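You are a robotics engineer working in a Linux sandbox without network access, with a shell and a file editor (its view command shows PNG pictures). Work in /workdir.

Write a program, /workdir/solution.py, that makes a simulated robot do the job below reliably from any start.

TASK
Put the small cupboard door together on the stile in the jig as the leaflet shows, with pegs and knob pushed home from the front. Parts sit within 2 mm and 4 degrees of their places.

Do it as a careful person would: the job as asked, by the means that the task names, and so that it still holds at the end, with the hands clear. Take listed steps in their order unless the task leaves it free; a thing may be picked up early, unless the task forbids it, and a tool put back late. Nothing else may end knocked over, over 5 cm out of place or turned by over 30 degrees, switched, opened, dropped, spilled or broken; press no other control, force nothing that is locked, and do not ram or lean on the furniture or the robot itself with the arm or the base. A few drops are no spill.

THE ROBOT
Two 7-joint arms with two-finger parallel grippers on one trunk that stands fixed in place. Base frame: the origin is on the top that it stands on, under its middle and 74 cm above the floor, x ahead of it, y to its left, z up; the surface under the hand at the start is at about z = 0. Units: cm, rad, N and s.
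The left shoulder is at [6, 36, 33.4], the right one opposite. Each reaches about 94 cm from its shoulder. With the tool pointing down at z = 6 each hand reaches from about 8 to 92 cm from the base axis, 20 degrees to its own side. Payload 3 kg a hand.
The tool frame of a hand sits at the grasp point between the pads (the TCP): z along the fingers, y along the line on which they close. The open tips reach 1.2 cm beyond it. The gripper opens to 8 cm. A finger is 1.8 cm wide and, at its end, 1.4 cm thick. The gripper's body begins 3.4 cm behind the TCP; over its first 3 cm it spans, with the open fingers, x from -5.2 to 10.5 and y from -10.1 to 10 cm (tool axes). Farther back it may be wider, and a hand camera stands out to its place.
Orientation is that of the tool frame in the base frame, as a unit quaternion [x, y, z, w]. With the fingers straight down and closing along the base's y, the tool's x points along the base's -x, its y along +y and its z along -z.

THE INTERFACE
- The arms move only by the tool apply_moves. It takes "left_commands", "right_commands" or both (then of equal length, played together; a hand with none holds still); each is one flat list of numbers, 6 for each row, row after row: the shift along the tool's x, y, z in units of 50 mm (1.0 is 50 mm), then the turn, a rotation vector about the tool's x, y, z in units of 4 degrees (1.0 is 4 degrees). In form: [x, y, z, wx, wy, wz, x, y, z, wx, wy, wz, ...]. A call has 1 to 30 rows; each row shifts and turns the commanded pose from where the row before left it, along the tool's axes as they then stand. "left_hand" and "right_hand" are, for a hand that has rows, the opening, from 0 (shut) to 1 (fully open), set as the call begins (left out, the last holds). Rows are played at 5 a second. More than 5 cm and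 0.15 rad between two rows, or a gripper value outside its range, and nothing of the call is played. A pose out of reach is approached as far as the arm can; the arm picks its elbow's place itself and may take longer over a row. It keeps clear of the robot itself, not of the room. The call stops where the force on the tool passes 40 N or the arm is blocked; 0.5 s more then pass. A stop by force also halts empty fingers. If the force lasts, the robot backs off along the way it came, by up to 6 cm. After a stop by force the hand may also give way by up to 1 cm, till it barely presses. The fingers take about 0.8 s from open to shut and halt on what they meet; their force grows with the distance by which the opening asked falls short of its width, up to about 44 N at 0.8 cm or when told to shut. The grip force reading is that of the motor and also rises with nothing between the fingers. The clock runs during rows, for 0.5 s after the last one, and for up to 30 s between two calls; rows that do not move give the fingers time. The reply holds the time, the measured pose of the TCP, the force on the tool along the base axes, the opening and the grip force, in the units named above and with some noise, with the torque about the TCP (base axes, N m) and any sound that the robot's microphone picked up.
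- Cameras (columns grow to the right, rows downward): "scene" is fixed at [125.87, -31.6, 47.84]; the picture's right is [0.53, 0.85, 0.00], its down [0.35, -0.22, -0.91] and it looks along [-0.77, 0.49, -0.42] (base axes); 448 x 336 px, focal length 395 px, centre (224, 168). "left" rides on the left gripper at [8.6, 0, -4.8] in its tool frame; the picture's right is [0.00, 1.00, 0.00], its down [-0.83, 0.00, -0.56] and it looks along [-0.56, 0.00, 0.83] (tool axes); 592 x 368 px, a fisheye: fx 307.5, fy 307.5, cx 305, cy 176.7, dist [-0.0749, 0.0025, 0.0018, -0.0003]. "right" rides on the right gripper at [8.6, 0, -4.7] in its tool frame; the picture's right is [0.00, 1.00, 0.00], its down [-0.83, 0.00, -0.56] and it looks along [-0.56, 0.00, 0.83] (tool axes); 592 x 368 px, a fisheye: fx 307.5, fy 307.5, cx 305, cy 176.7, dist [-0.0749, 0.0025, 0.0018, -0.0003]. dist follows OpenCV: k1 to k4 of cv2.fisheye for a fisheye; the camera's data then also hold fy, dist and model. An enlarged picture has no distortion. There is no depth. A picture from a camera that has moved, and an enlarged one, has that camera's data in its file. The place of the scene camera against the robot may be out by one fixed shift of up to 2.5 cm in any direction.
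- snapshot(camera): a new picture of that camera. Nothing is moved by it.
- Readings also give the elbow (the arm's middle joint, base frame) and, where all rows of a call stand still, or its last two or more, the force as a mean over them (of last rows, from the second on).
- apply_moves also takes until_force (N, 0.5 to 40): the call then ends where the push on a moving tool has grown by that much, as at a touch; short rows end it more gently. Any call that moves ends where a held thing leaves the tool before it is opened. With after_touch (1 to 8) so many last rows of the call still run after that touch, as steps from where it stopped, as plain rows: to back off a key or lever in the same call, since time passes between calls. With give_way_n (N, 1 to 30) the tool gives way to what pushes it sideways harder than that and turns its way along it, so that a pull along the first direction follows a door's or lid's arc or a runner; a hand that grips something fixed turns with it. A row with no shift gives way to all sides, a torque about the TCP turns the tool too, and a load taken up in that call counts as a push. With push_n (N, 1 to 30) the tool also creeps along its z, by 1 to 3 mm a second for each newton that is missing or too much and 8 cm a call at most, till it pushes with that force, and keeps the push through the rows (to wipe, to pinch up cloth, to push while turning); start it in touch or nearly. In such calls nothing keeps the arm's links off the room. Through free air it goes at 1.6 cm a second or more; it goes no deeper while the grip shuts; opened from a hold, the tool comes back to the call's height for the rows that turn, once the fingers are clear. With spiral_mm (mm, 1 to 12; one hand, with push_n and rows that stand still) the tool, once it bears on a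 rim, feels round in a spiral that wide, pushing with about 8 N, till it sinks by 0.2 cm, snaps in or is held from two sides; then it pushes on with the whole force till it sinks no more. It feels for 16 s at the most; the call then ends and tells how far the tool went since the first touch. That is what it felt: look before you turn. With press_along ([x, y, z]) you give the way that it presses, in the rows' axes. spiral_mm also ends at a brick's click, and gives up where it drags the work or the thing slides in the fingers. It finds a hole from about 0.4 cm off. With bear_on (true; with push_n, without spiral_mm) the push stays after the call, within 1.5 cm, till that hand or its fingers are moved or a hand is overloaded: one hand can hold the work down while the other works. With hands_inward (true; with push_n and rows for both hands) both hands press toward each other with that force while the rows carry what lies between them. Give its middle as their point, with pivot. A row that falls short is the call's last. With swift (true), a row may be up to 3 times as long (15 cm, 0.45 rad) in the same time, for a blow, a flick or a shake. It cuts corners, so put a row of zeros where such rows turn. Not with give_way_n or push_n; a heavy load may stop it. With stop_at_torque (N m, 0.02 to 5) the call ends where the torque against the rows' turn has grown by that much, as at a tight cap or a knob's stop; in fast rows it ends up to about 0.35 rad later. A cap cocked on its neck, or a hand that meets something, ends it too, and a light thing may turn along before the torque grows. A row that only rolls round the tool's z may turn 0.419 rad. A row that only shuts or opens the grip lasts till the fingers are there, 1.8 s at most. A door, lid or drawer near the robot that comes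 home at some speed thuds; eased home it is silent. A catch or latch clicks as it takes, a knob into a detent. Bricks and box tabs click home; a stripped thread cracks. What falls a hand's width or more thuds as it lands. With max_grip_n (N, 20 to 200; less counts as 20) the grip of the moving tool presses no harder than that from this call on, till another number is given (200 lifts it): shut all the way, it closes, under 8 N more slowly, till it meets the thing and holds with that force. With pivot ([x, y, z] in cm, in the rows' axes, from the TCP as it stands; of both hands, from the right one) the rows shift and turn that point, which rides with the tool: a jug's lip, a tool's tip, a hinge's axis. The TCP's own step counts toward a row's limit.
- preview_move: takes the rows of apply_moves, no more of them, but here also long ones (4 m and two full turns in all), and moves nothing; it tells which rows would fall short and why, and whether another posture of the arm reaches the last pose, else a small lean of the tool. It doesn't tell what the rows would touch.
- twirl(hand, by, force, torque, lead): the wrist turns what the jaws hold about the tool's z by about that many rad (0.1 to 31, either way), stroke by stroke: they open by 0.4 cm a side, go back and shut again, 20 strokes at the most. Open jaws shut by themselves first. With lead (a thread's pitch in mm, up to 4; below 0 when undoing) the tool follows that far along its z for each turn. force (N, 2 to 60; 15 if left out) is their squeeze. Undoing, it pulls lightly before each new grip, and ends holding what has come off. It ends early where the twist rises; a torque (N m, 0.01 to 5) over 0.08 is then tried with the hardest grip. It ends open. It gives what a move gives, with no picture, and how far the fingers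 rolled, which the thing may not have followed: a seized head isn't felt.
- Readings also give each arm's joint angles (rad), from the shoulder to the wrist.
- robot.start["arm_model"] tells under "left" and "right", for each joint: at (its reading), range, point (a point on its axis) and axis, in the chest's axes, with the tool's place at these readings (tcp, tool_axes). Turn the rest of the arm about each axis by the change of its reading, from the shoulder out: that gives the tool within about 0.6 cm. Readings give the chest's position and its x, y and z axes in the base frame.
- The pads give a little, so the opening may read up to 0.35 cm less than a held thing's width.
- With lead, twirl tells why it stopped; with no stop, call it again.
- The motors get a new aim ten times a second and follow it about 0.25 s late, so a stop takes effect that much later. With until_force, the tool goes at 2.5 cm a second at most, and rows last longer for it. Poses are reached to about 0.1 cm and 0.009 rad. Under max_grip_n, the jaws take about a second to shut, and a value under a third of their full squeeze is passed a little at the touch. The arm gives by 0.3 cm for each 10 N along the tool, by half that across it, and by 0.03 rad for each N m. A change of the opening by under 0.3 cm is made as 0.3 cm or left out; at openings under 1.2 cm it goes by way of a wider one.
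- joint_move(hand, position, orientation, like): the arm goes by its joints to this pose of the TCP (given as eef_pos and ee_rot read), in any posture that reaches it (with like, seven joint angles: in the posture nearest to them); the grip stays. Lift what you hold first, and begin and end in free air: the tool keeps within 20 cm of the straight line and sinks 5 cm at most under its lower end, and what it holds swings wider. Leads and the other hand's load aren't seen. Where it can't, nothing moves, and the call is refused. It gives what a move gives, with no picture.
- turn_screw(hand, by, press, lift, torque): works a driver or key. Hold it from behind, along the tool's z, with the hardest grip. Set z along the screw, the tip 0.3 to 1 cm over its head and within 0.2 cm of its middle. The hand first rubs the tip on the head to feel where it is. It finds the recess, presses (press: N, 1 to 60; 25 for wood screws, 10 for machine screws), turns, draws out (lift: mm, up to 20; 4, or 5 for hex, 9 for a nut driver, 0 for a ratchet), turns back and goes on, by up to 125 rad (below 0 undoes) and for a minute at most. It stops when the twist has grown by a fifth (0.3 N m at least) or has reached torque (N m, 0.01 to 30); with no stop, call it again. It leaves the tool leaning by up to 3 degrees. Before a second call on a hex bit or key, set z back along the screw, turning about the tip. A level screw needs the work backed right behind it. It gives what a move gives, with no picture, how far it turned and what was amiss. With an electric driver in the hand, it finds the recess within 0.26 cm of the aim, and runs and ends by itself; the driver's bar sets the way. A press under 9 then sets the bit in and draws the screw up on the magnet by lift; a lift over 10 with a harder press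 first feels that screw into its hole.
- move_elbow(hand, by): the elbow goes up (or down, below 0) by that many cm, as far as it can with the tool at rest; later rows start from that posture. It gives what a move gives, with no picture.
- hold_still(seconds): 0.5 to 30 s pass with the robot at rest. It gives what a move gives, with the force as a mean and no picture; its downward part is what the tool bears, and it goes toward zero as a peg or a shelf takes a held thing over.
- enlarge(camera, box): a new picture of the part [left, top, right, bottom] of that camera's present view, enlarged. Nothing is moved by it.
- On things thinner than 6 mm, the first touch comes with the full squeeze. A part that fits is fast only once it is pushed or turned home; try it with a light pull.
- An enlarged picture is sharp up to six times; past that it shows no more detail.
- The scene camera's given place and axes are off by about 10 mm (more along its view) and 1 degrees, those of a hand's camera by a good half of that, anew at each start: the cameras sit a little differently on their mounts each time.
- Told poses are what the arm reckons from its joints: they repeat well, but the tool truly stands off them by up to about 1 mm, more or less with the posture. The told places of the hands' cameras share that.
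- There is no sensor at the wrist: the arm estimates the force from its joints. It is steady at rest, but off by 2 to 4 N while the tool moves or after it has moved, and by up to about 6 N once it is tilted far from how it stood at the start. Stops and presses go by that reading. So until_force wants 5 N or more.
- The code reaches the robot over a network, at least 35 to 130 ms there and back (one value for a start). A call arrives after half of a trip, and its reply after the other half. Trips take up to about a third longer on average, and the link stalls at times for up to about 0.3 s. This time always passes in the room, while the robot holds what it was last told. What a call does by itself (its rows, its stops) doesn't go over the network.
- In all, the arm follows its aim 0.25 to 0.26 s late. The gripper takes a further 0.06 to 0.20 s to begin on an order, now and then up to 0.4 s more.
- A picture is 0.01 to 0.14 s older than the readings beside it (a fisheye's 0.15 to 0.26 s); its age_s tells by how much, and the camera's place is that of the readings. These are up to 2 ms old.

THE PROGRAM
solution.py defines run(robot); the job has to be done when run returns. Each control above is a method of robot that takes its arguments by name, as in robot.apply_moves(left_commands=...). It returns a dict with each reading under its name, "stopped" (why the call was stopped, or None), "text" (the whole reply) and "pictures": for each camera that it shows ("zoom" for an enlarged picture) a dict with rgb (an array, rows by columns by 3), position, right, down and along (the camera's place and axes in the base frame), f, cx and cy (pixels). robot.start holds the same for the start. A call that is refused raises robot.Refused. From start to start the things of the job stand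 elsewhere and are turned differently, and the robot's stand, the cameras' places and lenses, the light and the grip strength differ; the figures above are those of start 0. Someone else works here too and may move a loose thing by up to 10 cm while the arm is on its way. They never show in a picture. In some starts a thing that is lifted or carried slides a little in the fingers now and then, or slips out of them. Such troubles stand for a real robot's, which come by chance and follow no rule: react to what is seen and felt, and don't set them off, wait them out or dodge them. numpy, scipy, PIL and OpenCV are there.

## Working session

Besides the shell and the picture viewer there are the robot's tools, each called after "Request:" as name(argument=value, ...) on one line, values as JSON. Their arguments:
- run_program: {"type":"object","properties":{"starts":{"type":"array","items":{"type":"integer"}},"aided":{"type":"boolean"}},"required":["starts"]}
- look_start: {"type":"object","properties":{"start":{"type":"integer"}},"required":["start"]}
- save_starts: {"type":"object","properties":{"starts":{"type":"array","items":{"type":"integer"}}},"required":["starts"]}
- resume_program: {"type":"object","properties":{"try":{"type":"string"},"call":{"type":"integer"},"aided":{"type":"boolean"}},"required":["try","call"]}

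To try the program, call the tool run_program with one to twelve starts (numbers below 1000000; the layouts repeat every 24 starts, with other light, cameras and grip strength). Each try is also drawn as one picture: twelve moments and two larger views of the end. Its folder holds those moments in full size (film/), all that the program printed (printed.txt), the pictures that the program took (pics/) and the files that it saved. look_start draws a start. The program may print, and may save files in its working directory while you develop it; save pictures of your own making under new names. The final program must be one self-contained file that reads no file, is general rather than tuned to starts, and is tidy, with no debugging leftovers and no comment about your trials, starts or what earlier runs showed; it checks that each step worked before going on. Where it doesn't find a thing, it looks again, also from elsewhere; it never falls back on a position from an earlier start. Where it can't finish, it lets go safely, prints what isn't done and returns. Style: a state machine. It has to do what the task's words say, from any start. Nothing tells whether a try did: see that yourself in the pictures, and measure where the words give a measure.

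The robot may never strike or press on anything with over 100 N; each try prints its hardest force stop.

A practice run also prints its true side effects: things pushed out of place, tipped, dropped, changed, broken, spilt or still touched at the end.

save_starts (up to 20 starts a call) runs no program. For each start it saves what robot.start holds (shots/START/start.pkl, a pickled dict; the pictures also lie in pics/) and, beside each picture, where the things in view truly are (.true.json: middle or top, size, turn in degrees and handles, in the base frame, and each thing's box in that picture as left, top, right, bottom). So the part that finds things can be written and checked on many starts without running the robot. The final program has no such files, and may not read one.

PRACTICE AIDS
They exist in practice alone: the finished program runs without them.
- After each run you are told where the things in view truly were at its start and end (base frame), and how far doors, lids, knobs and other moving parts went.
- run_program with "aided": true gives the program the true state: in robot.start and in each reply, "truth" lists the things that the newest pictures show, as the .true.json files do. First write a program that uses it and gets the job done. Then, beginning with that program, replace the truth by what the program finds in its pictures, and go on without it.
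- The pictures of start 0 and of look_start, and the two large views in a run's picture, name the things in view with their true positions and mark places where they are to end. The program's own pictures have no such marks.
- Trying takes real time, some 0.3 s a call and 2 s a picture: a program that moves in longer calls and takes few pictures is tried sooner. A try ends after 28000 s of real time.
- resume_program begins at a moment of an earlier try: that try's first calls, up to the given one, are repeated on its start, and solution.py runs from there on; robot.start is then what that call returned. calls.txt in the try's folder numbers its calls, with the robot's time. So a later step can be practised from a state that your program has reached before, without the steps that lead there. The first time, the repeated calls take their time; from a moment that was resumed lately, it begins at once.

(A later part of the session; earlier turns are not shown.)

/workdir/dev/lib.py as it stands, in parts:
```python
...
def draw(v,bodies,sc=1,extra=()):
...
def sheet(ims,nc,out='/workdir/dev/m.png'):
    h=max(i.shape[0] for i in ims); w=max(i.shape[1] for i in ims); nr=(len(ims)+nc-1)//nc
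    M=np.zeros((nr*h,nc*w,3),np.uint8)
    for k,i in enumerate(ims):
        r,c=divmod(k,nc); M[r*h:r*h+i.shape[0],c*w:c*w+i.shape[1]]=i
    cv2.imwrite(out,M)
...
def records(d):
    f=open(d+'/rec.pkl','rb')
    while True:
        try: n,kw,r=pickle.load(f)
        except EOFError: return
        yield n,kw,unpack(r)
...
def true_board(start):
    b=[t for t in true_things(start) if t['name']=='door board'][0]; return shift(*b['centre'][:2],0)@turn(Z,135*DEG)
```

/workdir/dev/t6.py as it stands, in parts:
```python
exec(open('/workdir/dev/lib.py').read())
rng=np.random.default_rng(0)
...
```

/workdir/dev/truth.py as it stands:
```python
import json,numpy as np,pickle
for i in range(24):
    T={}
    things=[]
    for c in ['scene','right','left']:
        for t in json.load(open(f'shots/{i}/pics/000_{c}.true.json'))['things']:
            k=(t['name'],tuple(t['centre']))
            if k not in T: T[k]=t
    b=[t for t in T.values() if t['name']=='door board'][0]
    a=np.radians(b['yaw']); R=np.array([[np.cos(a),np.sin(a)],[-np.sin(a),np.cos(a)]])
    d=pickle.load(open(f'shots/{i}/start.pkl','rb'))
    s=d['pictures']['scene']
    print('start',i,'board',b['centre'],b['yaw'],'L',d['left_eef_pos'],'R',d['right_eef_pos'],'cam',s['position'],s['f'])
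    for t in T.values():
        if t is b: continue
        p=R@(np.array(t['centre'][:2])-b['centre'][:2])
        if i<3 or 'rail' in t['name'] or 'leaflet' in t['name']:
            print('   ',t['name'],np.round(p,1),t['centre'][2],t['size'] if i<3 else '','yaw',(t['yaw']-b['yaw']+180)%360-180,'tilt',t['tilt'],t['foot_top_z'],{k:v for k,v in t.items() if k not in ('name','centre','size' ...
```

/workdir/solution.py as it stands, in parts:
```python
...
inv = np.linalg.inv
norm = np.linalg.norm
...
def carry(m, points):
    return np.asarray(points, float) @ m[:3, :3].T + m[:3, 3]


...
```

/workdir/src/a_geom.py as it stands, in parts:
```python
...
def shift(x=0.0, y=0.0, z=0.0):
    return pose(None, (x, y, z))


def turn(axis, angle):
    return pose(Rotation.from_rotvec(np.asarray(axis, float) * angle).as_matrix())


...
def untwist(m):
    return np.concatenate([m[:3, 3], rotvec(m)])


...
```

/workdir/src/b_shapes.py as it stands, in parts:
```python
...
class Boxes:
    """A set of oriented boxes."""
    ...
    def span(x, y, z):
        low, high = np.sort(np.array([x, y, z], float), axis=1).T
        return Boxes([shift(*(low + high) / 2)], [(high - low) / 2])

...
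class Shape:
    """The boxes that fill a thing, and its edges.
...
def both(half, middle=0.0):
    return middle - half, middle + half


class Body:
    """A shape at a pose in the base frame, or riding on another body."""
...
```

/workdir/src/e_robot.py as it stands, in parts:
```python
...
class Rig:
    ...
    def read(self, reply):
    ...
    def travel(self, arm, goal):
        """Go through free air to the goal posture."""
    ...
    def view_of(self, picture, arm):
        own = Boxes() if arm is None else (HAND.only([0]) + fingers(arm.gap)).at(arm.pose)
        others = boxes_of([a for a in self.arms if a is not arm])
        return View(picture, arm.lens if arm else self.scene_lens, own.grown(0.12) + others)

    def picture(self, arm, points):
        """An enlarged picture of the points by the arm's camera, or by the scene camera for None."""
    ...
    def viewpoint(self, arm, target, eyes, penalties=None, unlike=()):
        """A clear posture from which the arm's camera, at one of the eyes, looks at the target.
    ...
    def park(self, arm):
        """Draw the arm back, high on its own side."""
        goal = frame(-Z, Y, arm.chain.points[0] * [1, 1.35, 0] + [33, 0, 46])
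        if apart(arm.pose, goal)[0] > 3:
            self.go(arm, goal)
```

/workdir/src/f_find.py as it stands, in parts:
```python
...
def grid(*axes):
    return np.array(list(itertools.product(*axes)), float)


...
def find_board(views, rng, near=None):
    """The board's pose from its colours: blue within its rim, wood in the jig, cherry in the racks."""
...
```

View /workdir/start0/pics/000_scene.png

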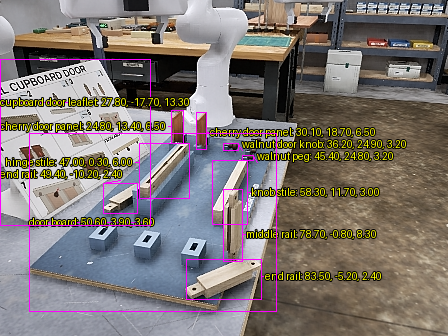

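```bash
cd /workdir; python3 dev/truth.py | cut -c1-170 | head -150; cat shots/2/pics/000_right.true.json | head -c 1800
```

```text
start 0 board [50.6, 3.9, 3.6] 135.0 L [51.11, 36.75, 39.14] R [60.54, -10.2, 38.15] cam [125.87 -31.6   47.84] 394.6
    knob stile [  0.1 -11. ] 3.0 [26.0, 2.0, 3.2] yaw 0.0 tilt 180 [1.4, 4.6] 
    end rail [-29.7 -16.8] 2.4 [3.2, 2.0, 13.8] yaw 47.0 tilt 90 [1.4, 3.4] 
    middle rail [-23.2 -16.5] 8.3 [3.2, 2.0, 13.8] yaw 168.0 tilt 0 [1.4, 15.2] 
    end rail [-9.1 10.8] 2.4 [3.2, 2.0, 13.8] yaw 74.0 tilt 90 [1.4, 3.4] 
    cherry door panel [25.  4.] 6.5 [7.9, 1.3, 10.1] yaw 0.0 tilt 0 [1.4, 11.5] 
    cherry door panel [25.  11.5] 6.5 [7.9, 1.3, 10.1] yaw 0.0 tilt 0 [1.4, 11.5] 
    walnut peg [ 18.5 -11.1] 3.2 [1.3, 1.3, 3.1] yaw 0.0 tilt 90 [2.6, 3.9] 
    walnut peg [ 23.  -11.1] 3.2 [1.3, 1.3, 3.1] yaw 0.0 tilt 90 [2.6, 3.9] 
    walnut peg [ 27.5 -11.1] 3.2 [1.3, 1.3, 3.1] yaw 0.0 tilt 90 [2.6, 3.9] 
    walnut peg [ 32.  -11.1] 3.2 [1.3, 1.3, 3.1] yaw 0.0 tilt 90 [2.6, 3.9] 
    walnut door knob [25.  -4.7] 3.2 [2.2, 2.2, 4.3] yaw 0.0 tilt 90 [2.1, 4.3] 
    hinge stile [0.  5.1] 6.0 [26.0, 2.0, 3.2] yaw 0.0 tilt 0 [4.4, 7.6] 
    cupboard door leaflet [ 0.8 31.4] 13.3 [42.0, 19.3, 26.5] yaw -8.0 tilt 0 [0.0, 26.5] 
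start 1 board [47.0, 0.3, 3.6] 135.0 L [45.98, 29.41, 34.02] R [55.43, -10.4, 31.22] cam [155.84 -38.88  58.37] 461.6
    knob stile [  0. -11.] 3.0 [26.0, 2.0, 3.2] yaw 0.0 tilt 180 [1.4, 4.6] 
    end rail [-17.7  12.7] 2.4 [3.2, 2.0, 13.8] yaw 173.0 tilt 90 [1.4, 3.4] 
    middle rail [-25.5  13.4] 2.4 [3.2, 2.0, 13.8] yaw 116.0 tilt 90 [1.4, 3.4] 
    end rail [-29.5  -9.1] 2.4 [3.2, 2.0, 13.8] yaw 179.0 tilt 90 [1.4, 3.4] 
    cherry door panel [25.  4.] 6.5 [7.9, 1.3, 10.1] yaw 0.0 tilt 0 [1.4, 11.5] 
    cherry door panel [25.  11.5] 6.5 [7.9, 1.3, 10.1] yaw 0.0 tilt 0 [1.4, 11.5] 
    walnut peg [ 18.5 -11.2] 3.2 [1.3, 1.3, 3.1] yaw 0.0 tilt 90 [2.6, 3.9] 
    walnut peg [ 23.1 -11.2] 3.2 [1.3, 1.3, 3.1] yaw 0.0 tilt 90 [2.6, 3.9] 
    walnut peg [ 27.5 -11.2] 3.2 [1.3, 1.3, 3.1] yaw 0.0 tilt 90 [2.6, 3.9] 
    walnut peg [ 32.  -11.2] 3.2 [1.3, 1.3, 3.1] yaw 0.0 tilt 90 [2.6, 3.9] 
    walnut door knob [25.  -4.8] 3.2 [2.2, 2.2, 4.3] yaw 0.0 tilt 90 [2.1, 4.3] 
    hinge stile [-0.   4.9] 6.0 [26.0, 2.0, 3.2] yaw 0.0 tilt 0 [4.4, 7.6] 
    cupboard door leaflet [-2.1 35.8] 13.3 [42.0, 19.3, 26.5] yaw -5.0 tilt 0 [0.0, 26.5] 
start 2 board [54.1, 21.6, 3.6] 135.0 L [43.21, 45.62, 37.15] R [55.64, 6.4, 32.26] cam [135.51  22.05  46.71] 439.8
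    knob stile [ -0.1 -11. ] 3.0 [26.0, 2.0, 3.2] yaw 0.0 tilt 180 [1.4, 4.6] 
    end rail [-18.5   8.4] 2.4 [3.2, 2.0, 13.8] yaw 0.0 tilt 90 [1.4, 3.4] 
    middle rail [-25.6  -5.9] 2.4 [3.2, 2.0, 13.8] yaw 91.0 tilt 90 [1.4, 3.4] 
    end rail [-13.2  -0.1] 2.4 [3.2, 2.0, 13.8] yaw -73.0 tilt 90 [1.4, 3.4] 
    cherry door panel [25.  4.] 6.5 [7.9, 1.3, 10.1] yaw 0.0 tilt 0 [1.4, 11.5] 
    cherry door panel [25.  11.5] 6.5 [7.9, 1.3, 10.1] yaw 0.0 tilt 0 [1.4, 11.5] 
    walnut peg [ 18.5 -11.1] 3.2 [1.3, 1.3, 3.1] yaw 0.0 tilt 90 [2.6, 3.9] 
    walnut peg [ 23.  -11.1] 3.2 [1.3, 1.3, 3.1] yaw 0.0 tilt 90 [2.6, 3.9] 
    walnut peg [ 27.5 -11.1] 3.2 [1.3, 1.3, 3.1] yaw 0.0 tilt 90 [2.6, 3.9] 
    walnut peg [ 32.  -11.2] 3.2 [1.3, 1.3, 3.1] yaw 0.0 tilt 90 [2.6, 3.9] 
    walnut door knob [25.  -4.7] 3.2 [2.2, 2.2, 4.3] yaw 0.0 tilt 90 [2.1, 4.3] 
    hinge stile [-0.1  5. ] 6.0 [26.0, 2.0, 3.2] yaw 0.0 tilt 0 [4.4, 7.6] 
    cupboard door leaflet [ 7.1 30.6] 13.3 [42.0, 19.3, 26.5] yaw -3.0 tilt 0 [0.0, 26.5] 
start 3 board [47.0, 7.4, 3.6] 135.0 L [46.18, 43.0, 31.85] R [51.48, -0.26, 39.7] cam [128.96 -15.47  46.  ] 445.0
    end rail [-5.6 13.8] 2.4  yaw 92.0 tilt 90 [1.4, 3.4] 
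    middle rail [-27.1   2.6] 8.3  yaw -124.0 tilt 0 [1.4, 15.2] 
    end rail [-30.   -2.5] 2.4  yaw -170.0 tilt 90 [1.4, 3.4] 
start 4 board [54.1, 21.6, 3.6] 135.0 L [33.61, 48.38, 30.29] R [55.07, 10.22, 30.64] cam [127.15  44.42  48.18] 447.0
    end rail [-12.  -16.6] 2.4  yaw 51.0 tilt 90 [1.4, 3.4] 
    middle rail [-4.2 11.8] 4.4  yaw 105.0 tilt 90 [3.4, 5.4] 
    end rail [-5.7 12.4] 2.4  yaw -80.0 tilt 90 [1.4, 3.4] 
    cupboard door leaflet [ 6.9 33.2] 13.3  yaw 9.0 tilt 0 [0.0, 26.5] 
start 5 board [47.0, 0.4, 3.6] 135.0 L [44.54, 28.06, 34.23] R [69.05, -9.64, 35.48] cam [108.34 -52.18  43.47] 379.8
    end rail [-2.9 12.5] 2.4  yaw -127.0 tilt 90 [1.4, 3.4] 
    middle rail [-24.1  -0.9] 5.0  yaw -171.0 tilt 90 [4.0, 6.0] 
    end rail [-15.   14.7] 2.4  yaw 72.0 tilt 90 [1.4, 3.4] 
start 6 board [47.0, 7.4, 3.6] 135.0 L [49.08, 45.87, 33.14] R [48.45, 2.05, 39.37] cam [156.74 -49.7   57.91] 461.6
    end rail [-16.4   0.7] 2.4  yaw -134.0 tilt 90 [1.4, 3.4] 
    middle rail [-34.6 -10.3] 2.4  yaw -126.0 tilt 90 [1.4, 3.4] 
    end rail [-19.   -6.3] 2.4  yaw -99.0 tilt 90 [1.4, 3.4] 
    cupboard door leaflet [-4. 36.] 13.3  yaw -13.0 tilt 0 [0.0, 26.5] 
start 7 board [47.0, 0.3, 3.6] 135.0 L [43.49, 39.13, 33.92] R [56.05, -6.34, 30.68] cam [113.91 -41.87  40.52] 450.1
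    end rail [-23.8  -5.7] 8.3  yaw -120.0 tilt 0 [1.4, 15.2] 
    middle rail [-29.7  -3.4] 2.4  yaw 5.0 tilt 90 [1.4, 3.4] 
    end rail [-16.   -6.9] 2.4  yaw -86.0 tilt 90 [1.4, 3.4] 
    cupboard door leaflet [-1.9 29.8] 13.3  yaw -1.0 tilt 0 [0.0, 26.5] 
start 8 board [43.5, -3.2, 3.6] 135.0 L [51.16, 31.11, 29.67] R [47.99, -7.39, 36.84] cam [124.11  -1.39  54.03] 412.1
    end rail [-26.   4.] 2.4  yaw 85.0 tilt 90 [1.4, 3.4] 
    middle rail [-9.4 12.9] 2.4  yaw -118.0 tilt 90 [1.4, 3.4] 
    end rail [-24.6 -14.1] 2.4  yaw 107.0 tilt 90 [1.4, 3.4] 
    cupboard door leaflet [ 3.3 29.7] 13.3  yaw 1.0 tilt 0 [0.0, 26.5] 
start 9 board [47.0, 0.4, 3.6] 135.0 L [49.0, 40.66, 30.44] R [48.05, -6.88, 39.0] cam [125.59 -37.14  41.56] 434.8
    end rail [-19.   14.8] 2.4  yaw -126.0 tilt 90 [1.4, 3.4] 
    middle rail [-4.2 12.9] 2.4  yaw -92.0 tilt 90 [1.4, 3.4] 
    end rail [-33.   -2.4] 2.4  yaw 150.0 tilt 90 [1.4, 3.4] 
    cupboard door leaflet [-7.3 35.6] 13.3  yaw 2.0 tilt 0 [0.0, 26.5] 
start 10 board [47.0, 0.3, 3.6] 135.0 L [40.42, 38.73, 36.31] R [62.29, -13.01, 38.03] cam [127.06 -21.9   53.98] 382.1
    end rail [-31.3  -7.1] 2.4  yaw 159.0 tilt 90 [1.4, 3.4] 
    middle rail [-14.6  -4.4] 2.4  yaw -70.0 tilt 90 [1.4, 3.4] 
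    end rail [-31.7 -16.7] 2.4  yaw 104.0 tilt 90 [1.4, 3.4] 
start 11 board [54.1, 21.6, 3.6] 135.0 L [46.16, 48.83, 31.44] R [55.81, 5.46, 34.21] cam [155.7  -10.49  65.03] 461.6
    end rail [-2.1 11.2] 2.4  yaw 100.0 tilt 90 [1.4, 3.4] 
    middle rail [-22.7  -6.2] 8.3  yaw 32.0 tilt 0 [1.4, 15.2] 
    end rail [-13.4  -6.8] 2.4  yaw -80.0 tilt 90 [1.4, 3.4] 
    cupboard door leaflet [ 5.4 33.3] 13.3  yaw -6.0 tilt 0 [0.0, 26.5] 
start 12 board [47.0, 7.4, 3.6] 135.0 L [42.05, 51.37, 35.25] R [48.54, -1.84, 30.47] cam [165.9  -12.76  38.62] 461.6
    end rail [-19.2 -13.6] 2.4  yaw -40.0 tilt 90 [1.4, 3.4] 
    middle rail [-25.1 -11.4] 5.0  yaw 16.0 tilt 90 [4.0, 6.0] 
    end rail [-26.1  13.5] 2.4  yaw -56.0 tilt 90 [1.4, 3.4] 
    cupboard door leaflet [-7.  38.5] 13.3  yaw -9.0 tilt 0 [0.0, 26.5] 
start 13 board [47.0, 7.4, 3.6] 135.0 L [40.72, 45.72, 37.11] R [54.09, -4.09, 37.38] cam [115.61 -46.28  38.99] 405.5
    end rail [-5.  16.8] 2.4  yaw -120.0 tilt 90 [1.4, 3.4] 
    middle rail [-34.1   3.4] 2.4  yaw -61.0 tilt 90 [1.4, 3.4] 
    end rail [-17.2 -16.6] 8.3  yaw 134.0 tilt 0 [1.4, 15.2] 
    cupboard door leaflet [-9.  36.7] 13.3  yaw -12.0 tilt 0 [0.0, 26.5] 
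start 14 board [47.0, 7.4, 3.6] 135.0 L [48.26, 49.66, 36.96] R [63.41, 2.23, 30.64] cam [146.33 -45.3   54.83] 461.6
    end rail [-10.3 -17. ] 2.4  yaw -104.0 tilt 90 [1.4, 3.4] 
    middle rail [-22.3  14.3] 2.4  yaw 104.0 tilt 90 [1.4, 3.4] 
    end rail [ 2.5 16.1] 2.4  yaw 104.0 tilt 90 [1.4, 3.4] 
start 15 board [47.0, 7.4, 3.6] 135.0 L [46.09, 44.7, 34.84] R [48.47, 3.14, 31.85] cam [139.    20.99  43.44] 410.5
    end rail [-19.    0.6] 2.4  yaw 51.0 tilt 90 [1.4, 3.4] 
    middle rail [-34.  -13.9] 2.4  yaw -88.0 tilt 90 [1.4, 3.4] 
    end rail [-18.5  15. ] 2.4  yaw 54.0 tilt 90 [1.4, 3.4] 
    cupboard door leaflet [-8.7 38.8] 13.3  yaw 12.0 tilt 0 [0.0, 26.5] 
start 16 board [47.0, 7.4, 3.6] 135.0 L [44.56, 41.09, 33.83] R [62.12, -1.35, 32.15] cam [129.29 -24.99  37.41] 421.9
    end rail [-16.9  14.1] 2.4  yaw -61.0 tilt 90 [1.4, 3.4] 
    middle rail [-34.7  -9.3] 8.3  yaw 23.0 tilt 0 [1.4, 15.2] 
    end rail [-29.4   7.2] 2.4  yaw -4.0 tilt 90 [1.4, 3.4] 
start 17 board [47.0, 0.3, 3.6] 135.0 L [46.93, 36.79, 32.35] R [52.97, -6.34, 39.05] cam [145.21 -37.87  68.73] 461.6
    end rail [-14.8  22.9] 5.0  yaw -52.0 tilt 52 [-0.7, 10.8] 
    middle rail [ -6.4 -16.6] 2.4  yaw -88.0 tilt 90 [1.4, 3.4] 
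    end rail [-6.2 19.5] 1.0  yaw 95.0 tilt 90 [0.0, 2.0] 
start 18 board [50.6, 3.9, 3.6] 135.0 L [40.81, 38.31, 37.54] R [62.53, -8.37, 31.75] cam [132.05 -14.14  52.34] 414.4
    end rail [-11.2  -7.1] 2.4  yaw -93.0 tilt 90 [1.4, 3.4] 
    middle rail [-32.6   7. ] 2.4  yaw -12.0 tilt 90 [1.4, 3.4] 
    end rail [ -3.3 -16.3] 2.4  yaw 100.0 tilt 90 [1.4, 3.4] 
start 19 board [47.0, 0.4, 3.6] 135.0 L [54.17, 38.09, 35.26] R [65.52, -5.18, 30.96] cam [117.   -45.39  45.85] 401.1
    end rail [-20.6  -3.1] 2.4  yaw 173.0 tilt 90 [1.4, 3.4] 
    middle rail [-31.7 -10.5] 2.4  yaw -151.0 tilt 90 [1.4, 3.4] 
    end rail [-29.9   8.6] 2.4  yaw 14.0 tilt 90 [1.4, 3.4] 
start 20 board [54.1, 21.6, 3.6] 135.0 L [38.62, 49.14, 40.01] R [60.85, 1.15, 37.03] cam [ 7.99 97.25 37.69] 431.1
    end rail [-30.5  12.7] 2.4  yaw 147.0 tilt 90 [1.4, 3.4] 
    middle rail [ -4.8 -15. ] 2.4  yaw -75.0 tilt 90 [1.4, 3.4] 
    end rail [-5.8 10.6] 2.4  yaw -76.0 tilt 90 [1.4, 3.4] 
start 21 board [47.0, 7.4, 3.6] 135.0 L [42.38, 52.15, 38.33] R [59.75, -2.56, 30.98] cam [132.36  17.33  50.01] 368.2
    end rail [-34.6   7.7] 8.3  yaw 37.0 tilt 0 [1.4, 15.2] 
    middle rail [-17.7  19.7] 1.6  yaw 2.0 tilt 90 [0.0, 3.2] 
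    end rail [-30.3  -7. ] 2.4  yaw -174.0 tilt 90 [1.4, 3.4] 
start 22 board [47.0, 0.3, 3.6] 135.0 L [49.18, 34.11, 34.79] R [64.08, -9.71, 32.66] cam [172.28 -21.33  50.76] 461.6
    end rail [-34.8   1.3] 2.4  yaw -86.0 tilt 90 [1.4, 3.4] 
    middle rail [-16.3  -5.8] 2.4  yaw 141.0 tilt 90 [1.4, 3.4] 
    end rail [ -2.7 -15.6] 2.4  yaw 93.0 tilt 90 [1.4, 3.4] 
start 23 board [47.0, 7.4, 3.6] 135.0 L [48.75, 46.18, 29.08] R [56.02, -1.13, 35.75] cam [125.79 -25.42  36.37] 431.9
    end rail [-21.4 -13.2] 2.4  yaw 107.0 tilt 90 [1.4, 3.4] 
    middle rail [-29.5   4.2] 2.4  yaw 78.0 tilt 90 [1.4, 3.4] 
    end rail [-14.4  -0.2] 2.4  yaw -149.0 tilt 90 [1.4, 3.4] 
{"time_s": 0.0, "things": [{"name": "knob stile", "centre": [61.9, 29.3, 3.0], "size": [26.0, 2.0, 3.2], "yaw": 135.0, "tilt": 180, "foot_top_z": [1.4, 4.6], "box": [390, 47, 545, 194]}, {"name": "end rail", "centre": [61.2, 2.6, 2.4], "size": [3.2, 2.0, 13.8], "yaw": 135.0, "tilt": 90, "foot_top_z": [1.4, 3.4], "box": [228, 72, 320, 156]}, {"name": "middle rail", "centre": [76.4, 7.7, 2.4], "size": [3.2, 2.0, 13.8], "yaw": -134.0, "tilt": 90, "foot_top_z": [1.4, 3.4], "box": [281, 179, 355, 238]}, {"name": "end rail", "centre": [63.5, 12.4, 2.4], "size": [3.2, 2.0, 13.8], "yaw": 62.0, "tilt": 90, "foot_top_z": [1.4, 3.4], "box": [321, 87, 393, 177]}, {"name": "cherry door panel", "centre": [33.6, 36.4, 6.5], "size": [7.9, 1.3, 10.1], "yaw": 135.0, "tilt": 0, "foot_top_z": [1.4, 11.5], "box": [482, -94, 591, 14]}, {"name": "cherry door panel", "centre": [28.3, 31.1, 6.5], "size": [7.9, 1.3, 10.1], "yaw": 135.0, "tilt": 0, "foot_top_z": [1.4, 11.5], "box": [462, -112, 547, -45]}, {"name": "walnut peg", "centre": [48.9, 42.5, 3.2], "size": [1.3, 1.3, 3.1], "yaw": 135.0, "tilt": 90, "foot_top_z": [2.6, 3.9],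 "box": [545, 52, 557, 74]}, {"name": "walnut peg", "centre": [45.7, 45.7, 3.2], "size": [1.3, 1.3, 3.1], "yaw": 135.0, "tilt": 90, "foot_top_z": [2.6, 3.9], "box": [558, 38, 571, 60]}, {"name": "walnut peg", "centre": [42.5, 48.9, 3.2], "size": [1.3, 1.3, 3.1], "yaw": 135.0, "tilt": 90, "foot_top_z": [2.6, 3.9], "box": [569, 26, 582, 49]}, {"name": "walnut peg", "centre": [39.4, 52.1, 3.2], "size": [1.3, 1.3, 3.1], "yaw": 135.0, "tilt": 90, "foot_top_z": [2.6, 3.9], "box": [579, 14, 593, 38]}, {"name": "walnut door knob", "centre": [39.8, 42.6, 3.2], "size": [2.2, 2.2, 4.3], "yaw": 135.0, "tilt": 90, "foot_top_z": [2.1, 4.3], "box": [544, -8, 569, 28]}, {"name": "hinge
```

```bash
cd /workdir; cat > dev/build.sh <<'E'
#!/bin/sh
# usage: build.sh [extra files appended before the recorder]; "final" builds without the recorder
cd /workdir
if [ "$1" = final ]; then cat src/*.py > solution.py; else cat src/*.py "$@" dev/rec.py > solution.py; fi
python3 -m py_compile solution.py && wc -l solution.py
E
chmod +x dev/build.sh
cat > dev/x_survey.py <<'E'


def run(robot):
    rig = Rig(robot)
    arms = {"left": rig.left, "right": rig.right, "scene": None}
    views = [rig.view_of(p, arms[name]) for name, p in robot.start["pictures"].items()]
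    B, score = find_board(views, rig.rng)
    print("board", B[:3, 3], score)
    s = Shape()
    s.boxes = Boxes.span(both(35), (17, 55), (0, 27)) + Boxes.span((-45, 38), both(24), (0, 16))
    rig.bodies = [Body("unknown", s, B)]
    plan = [(rig.right, [((-25, 2, 42), (-22, 2, 2)), ((-42, 8, 33), (-22, -2, 2)), ((-16, 26, 44), (-14, 8, 2)), ((-8, 8, 44), (-2, 28, 12))]),
            (rig.left, [((2, -6, 42), (-12, 0, 2)), ((-14, -22, 34), (-18, 2, 2)), ((-2, 14, 40), (-14, 8, 2)), ((20, -14, 34), (18, 0, 4))])]
    for arm, looks in plan:
        own = []
        for eye, at in looks:
            offs = np.vstack([np.zeros(3), 6 * np.eye(3), -6 * np.eye(3)[:2], rig.rng.normal(size=(3, 3)) * 8])
            t = _time.process_time()
            q, cost = rig.viewpoint(arm, carry(B, at), carry(B, np.array(eye) + offs), 0.15 * norm(offs, axis=1), own)
            print(arm.name, eye, cost, q, round(_time.process_time() - t, 2))
            if not np.isfinite(cost):
                continue
            try:
                rig.travel(arm, q)
            except Trouble as e:
                print(e)
                continue
            print('   ', round(_time.process_time() - t, 2), arm.q, carry(inv(B), (arm.pose @ CAMERA_MOUNT)[:3, 3]), robot.time)
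            own.append(rig.picture(arm, carry(B, at + grid((-25, 25), (-25, 25), [0]))))
        rig.park(arm)
    rig.picture(None, carry(B, grid((-42, 36), (-22, 24), (0, 10))))
    rig.picture(None, carry(B, grid((-42, 2), (-22, 24), (0, 10))))
E
dev/build.sh dev/x_survey.py
```

```text
1057 solution.py
```

Request:
run_program(starts=[0,17], aided=true)

```text
start 0: the program ran to its end; ended at 31 s after 20 calls; force stops 0; side effects: none; picture: runs/009_start0/film.png
truly, at the start (base frame, cm): knob stile middle [58.3, 11.7, 3.0], turned 135.0 degrees; end rail middle [83.5, -5.2, 2.4], turned -178.0 degrees; middle rail middle [78.7, -0.8, 8.3], turned -57.0 degrees; end rail middle [49.4, -10.2, 2.4], turned -151.0 degrees; cherry door panel middle [30.1, 18.7, 6.5], turned 135.0 degrees; cherry door panel middle [24.8, 13.4, 6.5], turned 135.0 degrees; walnut peg middle [45.4, 24.8, 3.2], turned 135.0 degrees; walnut peg middle [42.2, 28.0, 3.2], turned 135.0 degrees; walnut peg middle [39.0, 31.2, 3.2], turned 135.0 degrees; walnut peg middle [35.8, 34.4, 3.2], turned 135.0 degrees; walnut door knob middle [36.2, 24.9, 3.2], turned 135.0 degrees; hinge stile middle [47.0, 0.3, 6.0], turned 135.0 degrees; door board middle [50.6, 3.9, 3.6], turned 135.0 degrees; cupboard door leaflet middle [27.8, -17.7, 13.3], turned 127.0 degrees
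truly, at the end (base frame, cm): knob stile middle [58.3, 11.7, 3.0], turned 135.0 degrees; end rail middle [83.5, -5.2, 2.4], turned -178.0 degrees; middle rail middle [78.7, -0.8, 8.3], turned -57.0 degrees; end rail middle [49.4, -10.2, 2.4], turned -151.0 degrees; cherry door panel middle [30.1, 18.7, 6.5], turned 135.0 degrees; cherry door panel middle [24.8, 13.4, 6.5], turned 135.0 degrees; walnut peg middle [45.4, 24.8, 3.2], turned 135.0 degrees; walnut peg middle [42.2, 28.0, 3.2], turned 135.0 degrees; walnut peg middle [39.0, 31.2, 3.2], turned 135.0 degrees; walnut peg middle [35.8, 34.4, 3.2], turned 135.0 degrees; walnut door knob middle [36.2, 24.9, 3.2], turned 135.0 degrees
board [47.721  5.489  0.   ] 0.5923496567635493
right (-25, 2, 42) 0.4025739916812813 [ 0.184  0.529 -0.033  1.32   0.44   1.71   0.759] 0.14
    0.15 [0.15  0.529 0.01  1.321 0.422 1.703 0.766] [-25.032   2.026  41.961] 2.4
right (-42, 8, 33) 0.6635754932819888 [ 0.089  0.618  0.09   1.261  0.119  1.599 -1.094] 0.08
    0.09 [ 0.07   0.618  0.115  1.264  0.106  1.597 -1.091] [-41.981   8.042  32.971] 5.9
right (-16, 26, 44) 1.4331261096277932 [ 0.778 -0.648 -0.073  2.639 -0.553  1.037 -0.81 ] 0.11
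    0.13 [ 0.778 -0.648 -0.073  2.639 -0.555  1.038 -0.805] [-15.975  26.017  44.017] 9.2
right (-8, 8, 44) 0.7901870985433554 [ 0.8   -0.311 -0.02   2.216 -0.142  1.383 -2.442] 0.14
    0.15 [ 0.792 -0.311 -0.014  2.217 -0.136  1.381 -2.449] [-7.965  7.968 43.925] 12.5
left (2, -6, 42) 0.392350872553662 [ 0.541  0.252 -0.04   1.639  0.155  1.499 -0.259] 0.13
    0.14 [ 0.517  0.253 -0.01   1.637  0.148  1.499 -0.253] [ 1.935 -5.902 41.971] 18.2
left (-14, -22, 34) 0.6227695011612073 [ 0.448  0.41   0.009  1.607  0.195  1.043 -2.11 ] 0.11
    0.11 [ 0.412  0.408  0.052  1.609  0.175  1.037 -2.096] [-13.931 -21.997  34.021] 21.7
left (-2, 14, 40) 1.1623665013304536 [ 1.09  -0.169 -0.025  2.472 -1.255  0.682 -1.076] 0.09
    0.11 [ 1.035 -0.171  0.028  2.473 -1.248  0.67  -1.084] [-1.995 14.07  40.026] 24.7
left (20, -14, 34) 1.027500299940411 [ 0.014  0.185 -0.113  2.136  0.507  1.667  0.303] 0.11
    0.13 [ 0.019  0.188 -0.117  2.133  0.506  1.667  0.302] [ 19.979 -14.055  33.936] 28.1
real 56 cpu 3

start 17: the program ran to its end; ended at 33 s after 20 calls; force stops 0; side effects: none; picture: runs/009_start17/film.png
truly, at the start (base frame, cm): knob stile middle [54.8, 8.1, 3.0], turned 135.0 degrees; end rail middle [41.3, -26.4, 5.0], turned 83.0 degrees; middle rail middle [63.3, 7.5, 2.4], turned 47.0 degrees; end rail middle [37.6, -17.9, 1.0], turned -130.0 degrees; cherry door panel middle [26.5, 15.2, 6.5], turned 135.0 degrees; cherry door panel middle [21.2, 9.9, 6.5], turned 135.0 degrees; walnut peg middle [41.8, 21.3, 3.2], turned 135.0 degrees; walnut peg middle [38.6, 24.5, 3.2], turned 135.0 degrees; walnut peg middle [35.5, 27.7, 3.2], turned 135.0 degrees; walnut peg middle [32.3, 30.9, 3.2], turned 135.0 degrees; walnut door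 knob middle [32.7, 21.4, 3.2], turned 135.0 degrees; hinge stile middle [43.5, -3.2, 6.0], turned 135.0 degrees; door board middle [47.0, 0.3, 3.6], turned 135.0 degrees
truly, at the end (base frame, cm): knob stile middle [54.8, 8.1, 3.0], turned 135.0 degrees; end rail middle [41.3, -26.4, 5.0], turned 83.0 degrees; middle rail middle [63.3, 7.5, 2.4], turned 47.0 degrees; end rail middle [37.6, -17.9, 1.0], turned -130.0 degrees; cherry door panel middle [26.5, 15.2, 6.5], turned 135.0 degrees; cherry door panel middle [21.2, 9.9, 6.5], turned 135.0 degrees; walnut peg middle [41.8, 21.3, 3.2], turned 135.0 degrees; walnut peg middle [38.6, 24.5, 3.2], turned 135.0 degrees; walnut peg middle [35.5, 27.7, 3.2], turned 135.0 degrees; walnut peg middle [32.3, 30.9, 3.2], turned 135.0 degrees; walnut door knob middle [32.7, 21.4, 3.2], turned 135.0 degrees
board [48.064 -0.738  0.   ] 0.666164389974853
right (-25, 2, 42) 0.4627886156199287 [-0.029  0.269  0.062  1.74   0.547  1.37   1.137] 0.13
    0.14 [-0.012  0.265  0.045  1.745  0.552  1.367  1.131] [-24.873   2.009  42.019] 3.2
right (-42, 8, 33) 0.8381431108531272 [ 0.024  0.721  0.093  1.089  0.079  1.708 -1.157] 0.08
    0.09 [ 0.005  0.724  0.126  1.086  0.059  1.71  -1.145] [-41.949   7.961  33.067] 8.1
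right (-16, 26, 44) 1.050203271942635 [ 0.055 -0.257 -0.005  2.22   0.309  1.444 -0.102] 0.11
    0.12 [ 0.051 -0.257 -0.002  2.22   0.311  1.443 -0.099] [-15.979  25.969  44.018] 10.9
right (-8, 8, 44) 0.7890429065529242 [ 0.725 -0.176  0.066  2.115 -0.322  1.618 -1.865] 0.15
    0.16 [ 0.656 -0.182  0.131  2.122 -0.316  1.609 -1.874] [-7.956  8.028 44.003] 14.4
left (2, -6, 42) 0.510356604061783 [ 0.769  0.239 -0.056  1.665 -0.104  1.349 -0.553] 0.13
    0.14 [ 0.737  0.241 -0.019  1.66  -0.113  1.354 -0.545] [ 1.967 -5.935 42.02 ] 19.9
left (-14, -22, 34) 0.724738053764125 [ 0.517  0.471 -0.     1.528  0.203  1.011 -2.058] 0.1
    0.11 [ 0.487  0.475  0.037  1.522  0.183  1.016 -2.044] [-14.012 -21.992  33.978] 22.9
left (-2, 14, 40) 1.0390731817617578 [0.778 0.303 0.04  1.648 0.214 1.258 0.713] 0.09
    0.1 [ 0.815  0.304 -0.002  1.644  0.227  1.264  0.709] [-2.    14.066 40.004] 27.7
left (20, -14, 34) 0.6811474670451075 [ 0.065 -0.052 -0.132  2.463  0.785  1.399  0.8  ] 0.1
    0.11 [ 0.216 -0.054 -0.283  2.464  0.78   1.395  0.805] [ 20.001 -13.993  34.009] 30.1
real 56 cpu 2
```

```bash
cd /workdir; cat > dev/pics.py <<'E'
import sys; exec(open('/workdir/dev/lib.py').read())
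# pics.py run first last [ncol] [scale]
d=sys.argv[1]; a,b=int(sys.argv[2]),int(sys.argv[3]); nc=int(sys.argv[4]) if len(sys.argv)>4 else 4; sc=float(sys.argv[5]) if len(sys.argv)>5 else .75
ims=[]
for k,(n,kw,r) in enumerate(records(d)):
    if isinstance(r,str) or not a<=k<=b: continue
    for c,p in r['pictures'].items():
        im=cv2.resize(p['rgb'][...,::-1].copy(),None,fx=sc,fy=sc,interpolation=cv2.INTER_AREA); cv2.putText(im,f"{k} {kw.get('camera',c)}",(3,14),0,.5,(0,255,255),1); ims.append(im)
sheet(ims,nc)
E
python3 dev/pics.py runs/009_start17 1 99
```

```text
(no output)
```

View /workdir/dev/m.png

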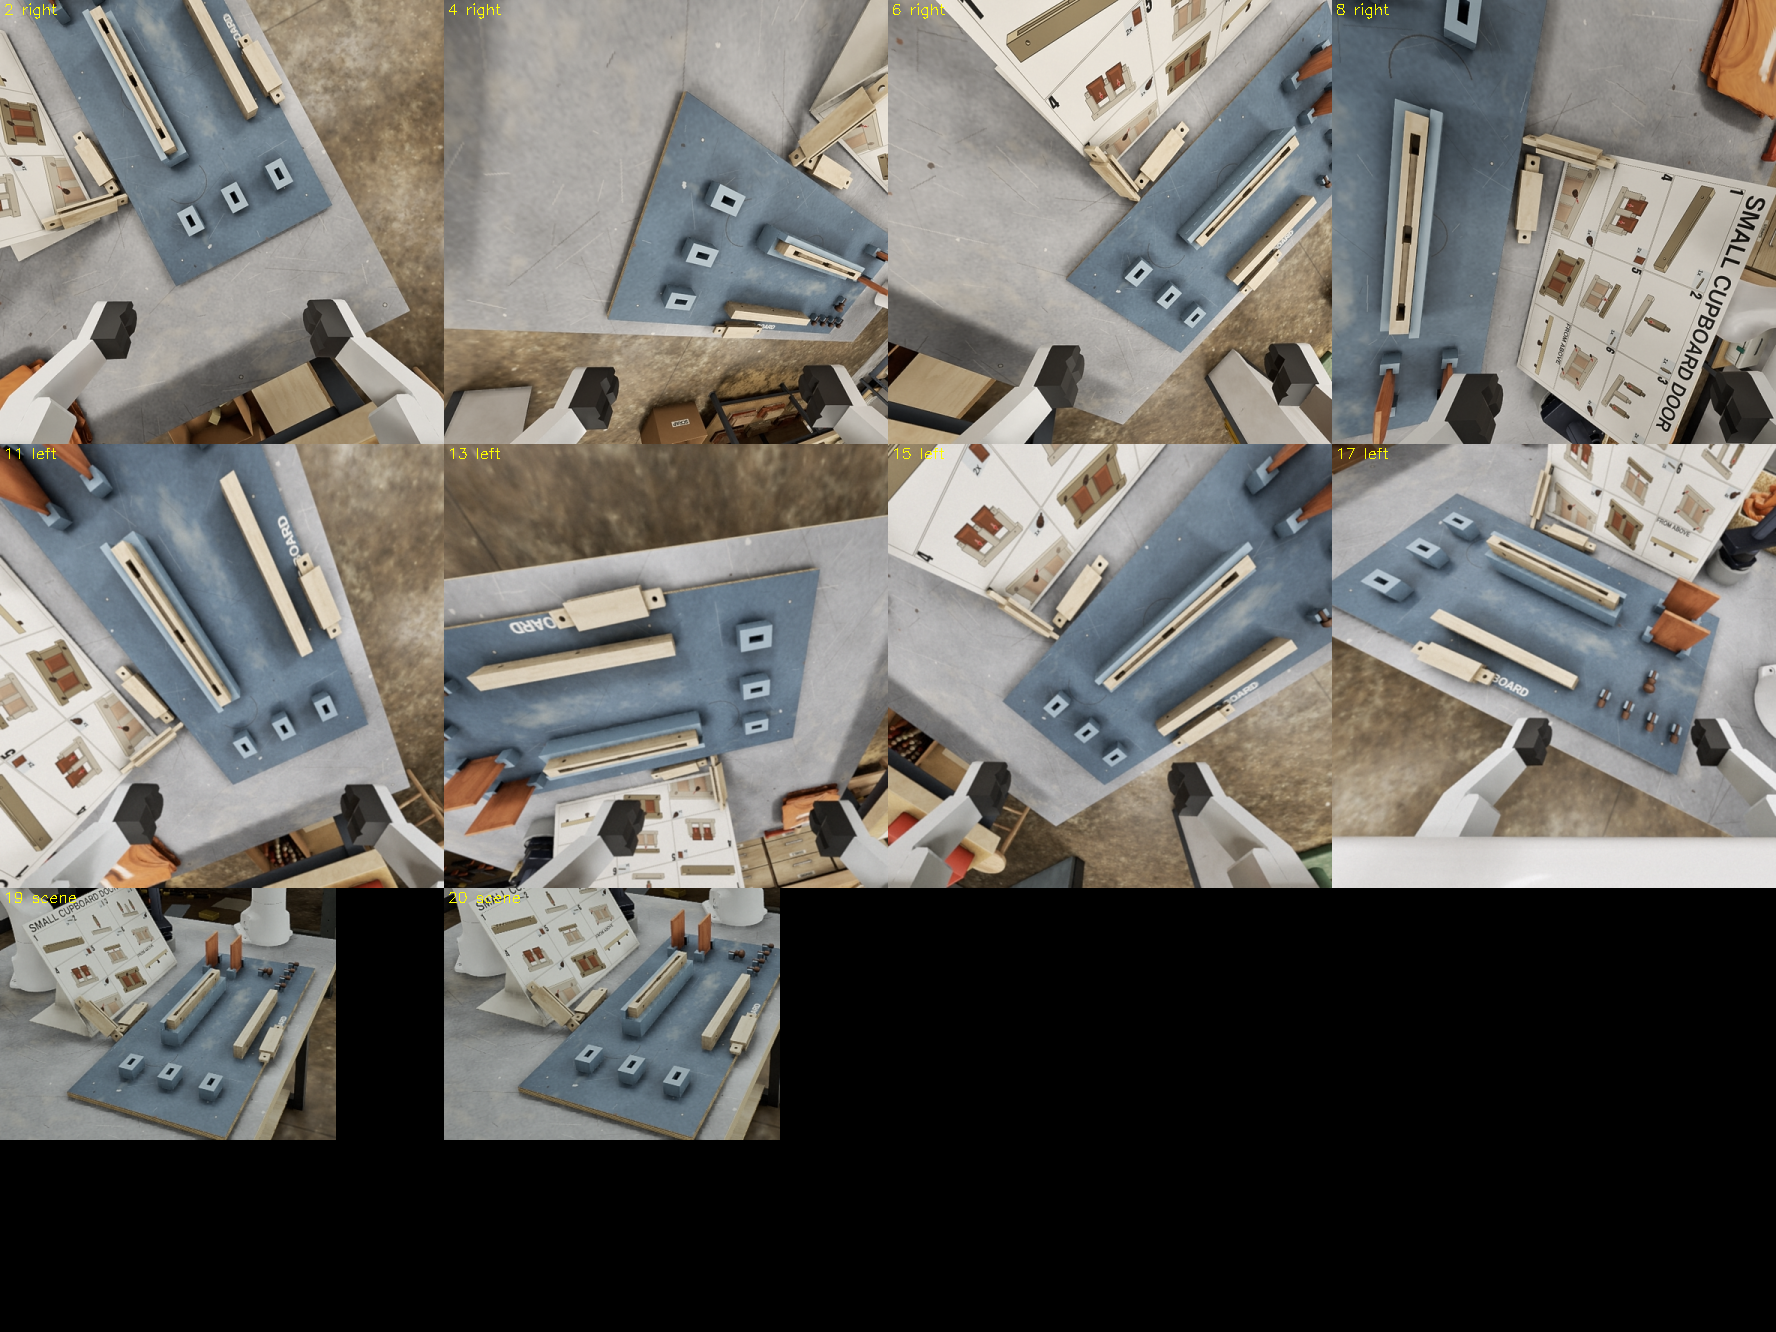

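```bash
cd /workdir; cat >> dev/lib.py <<'E'
def load_views(d):
    it=records(d); st=next(it)[2]
    class R: start=st
    rig=Rig(R); arms={"left": rig.left, "right": rig.right, "scene": None}
    v0=[rig.view_of(p, arms[n]) for n,p in st['pictures'].items()]; vs=[]; truth={}
    for n,kw,r in it:
        if isinstance(r,str): continue
        rig.read(r)
        for t in r.get('truth') or []: truth[t['name'],tuple(t['centre'])]=t
        if n=='enlarge': vs.append(rig.view_of(r['pictures']['zoom'],arms[kw['camera']])); vs[-1].cam=kw['camera']
    return rig,v0,vs,list(truth.values())
E
cat > dev/t7.py <<'E'
exec(open('/workdir/dev/lib.py').read())
d=sys.argv[1]; s=int(d.split('start')[1])
rig,v0,vs,truth=load_views(d); TB=true_board(s)
B,sc=find_board(v0,rig.rng); print(untwist(inv(TB)@B),sc)
B,sc=find_board(vs,rig.rng,B); print(untwist(inv(TB)@B),sc)
board=Body('board',BOARD,B); hinge=Body('hinge',HINGE_STILE,HINGE_AT,board)
stile=Body('stile',KNOB_STILE,shift(0,-11,3)@turn(X,math.pi),board)
panels=[Body('panel',PANEL,shift(x,y,6.45),board) for x,y in PANEL_RACKS]
L=[rig.left.lens,rig.right.lens,rig.scene_lens]
def rep(r): print(untwist(inv(TB)@board.pose),[untwist(l.fix) for l in L],[(round(a,2),b) for a,b in r.values()],time.process_time())
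sl={board:[3,3,.05,.001,.001,.1],hinge:None,stile:None,panels[0]:None,panels[1]:None}
rep(fit(vs,sl,rough=(3,2,1.2,.7),reach=(),lenses=L))
rep(fit(vs,sl,reach=(.5,.3,.2,.1),lenses=L))
sheet([draw(v,list(sl)) for v in vs[:9]],3)
E
python3 dev/t7.py runs/009_start17; python3 dev/t7.py runs/009_start0
```

```text
[-1.486 -0.018  0.     0.     0.    -0.014] 0.666164389974853
[-0.179 -0.311  0.     0.     0.     0.018] 0.7460417532829222
[ 0.083 -0.07   0.084  0.001 -0.001  0.001] [array([-0.158, -0.438, -0.269, -0.003,  0.   , -0.004]), array([-0.265, -0.757, -0.079, -0.003,  0.003,  0.004]), array([ 1.422,  0.107,  0.595,  0.016, -0.008,  0.009])] [(0.84, 2726), (0.96, 928), (0.8, 959), (0.79, 231), (0.82, 196)] 2.090401213
[ 0.037 -0.062  0.058  0.001 -0.001  0.   ] [array([-0.156, -0.356, -0.209, -0.001,  0.   , -0.003]), array([-0.227, -0.651, -0.067, -0.001,  0.002,  0.006]), array([ 1.083,  0.252,  0.741,  0.017, -0.005,  0.009])] [(0.84, 3000), (0.95, 2345), (0.94, 1492), (0.73, 375), (0.69, 317)] 2.854575377
[ 3.16   0.913  0.     0.     0.    -0.068] 0.5923496567635493
[ 0.729 -0.309  0.     0.     0.    -0.014] 0.6658481150252448
[ 0.074  0.027  0.138  0.001 -0.     0.   ] [array([ 0.245, -0.254,  0.232, -0.001,  0.01 , -0.012]), array([ 0.031, -0.002, -0.234,  0.005,  0.005, -0.002]), array([ 0.819,  1.481, -0.944, -0.013, -0.022, -0.018])] [(0.78, 2725), (0.96, 1033), (0.86, 1129), (0.85, 250), (0.8, 187)] 2.116725474
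[ 0.023  0.053  0.091  0.002 -0.    -0.002] [array([ 0.203, -0.217,  0.314, -0.   ,  0.011, -0.01 ]), array([ 0.045, -0.018, -0.186,  0.006,  0.004, -0.001]), array([ 0.467,  1.587, -0.923, -0.012, -0.019, -0.017])] [(0.78, 3000), (0.95, 2449), (0.94, 1740), (0.81, 388), (0.69, 274)] 2.893196373
```

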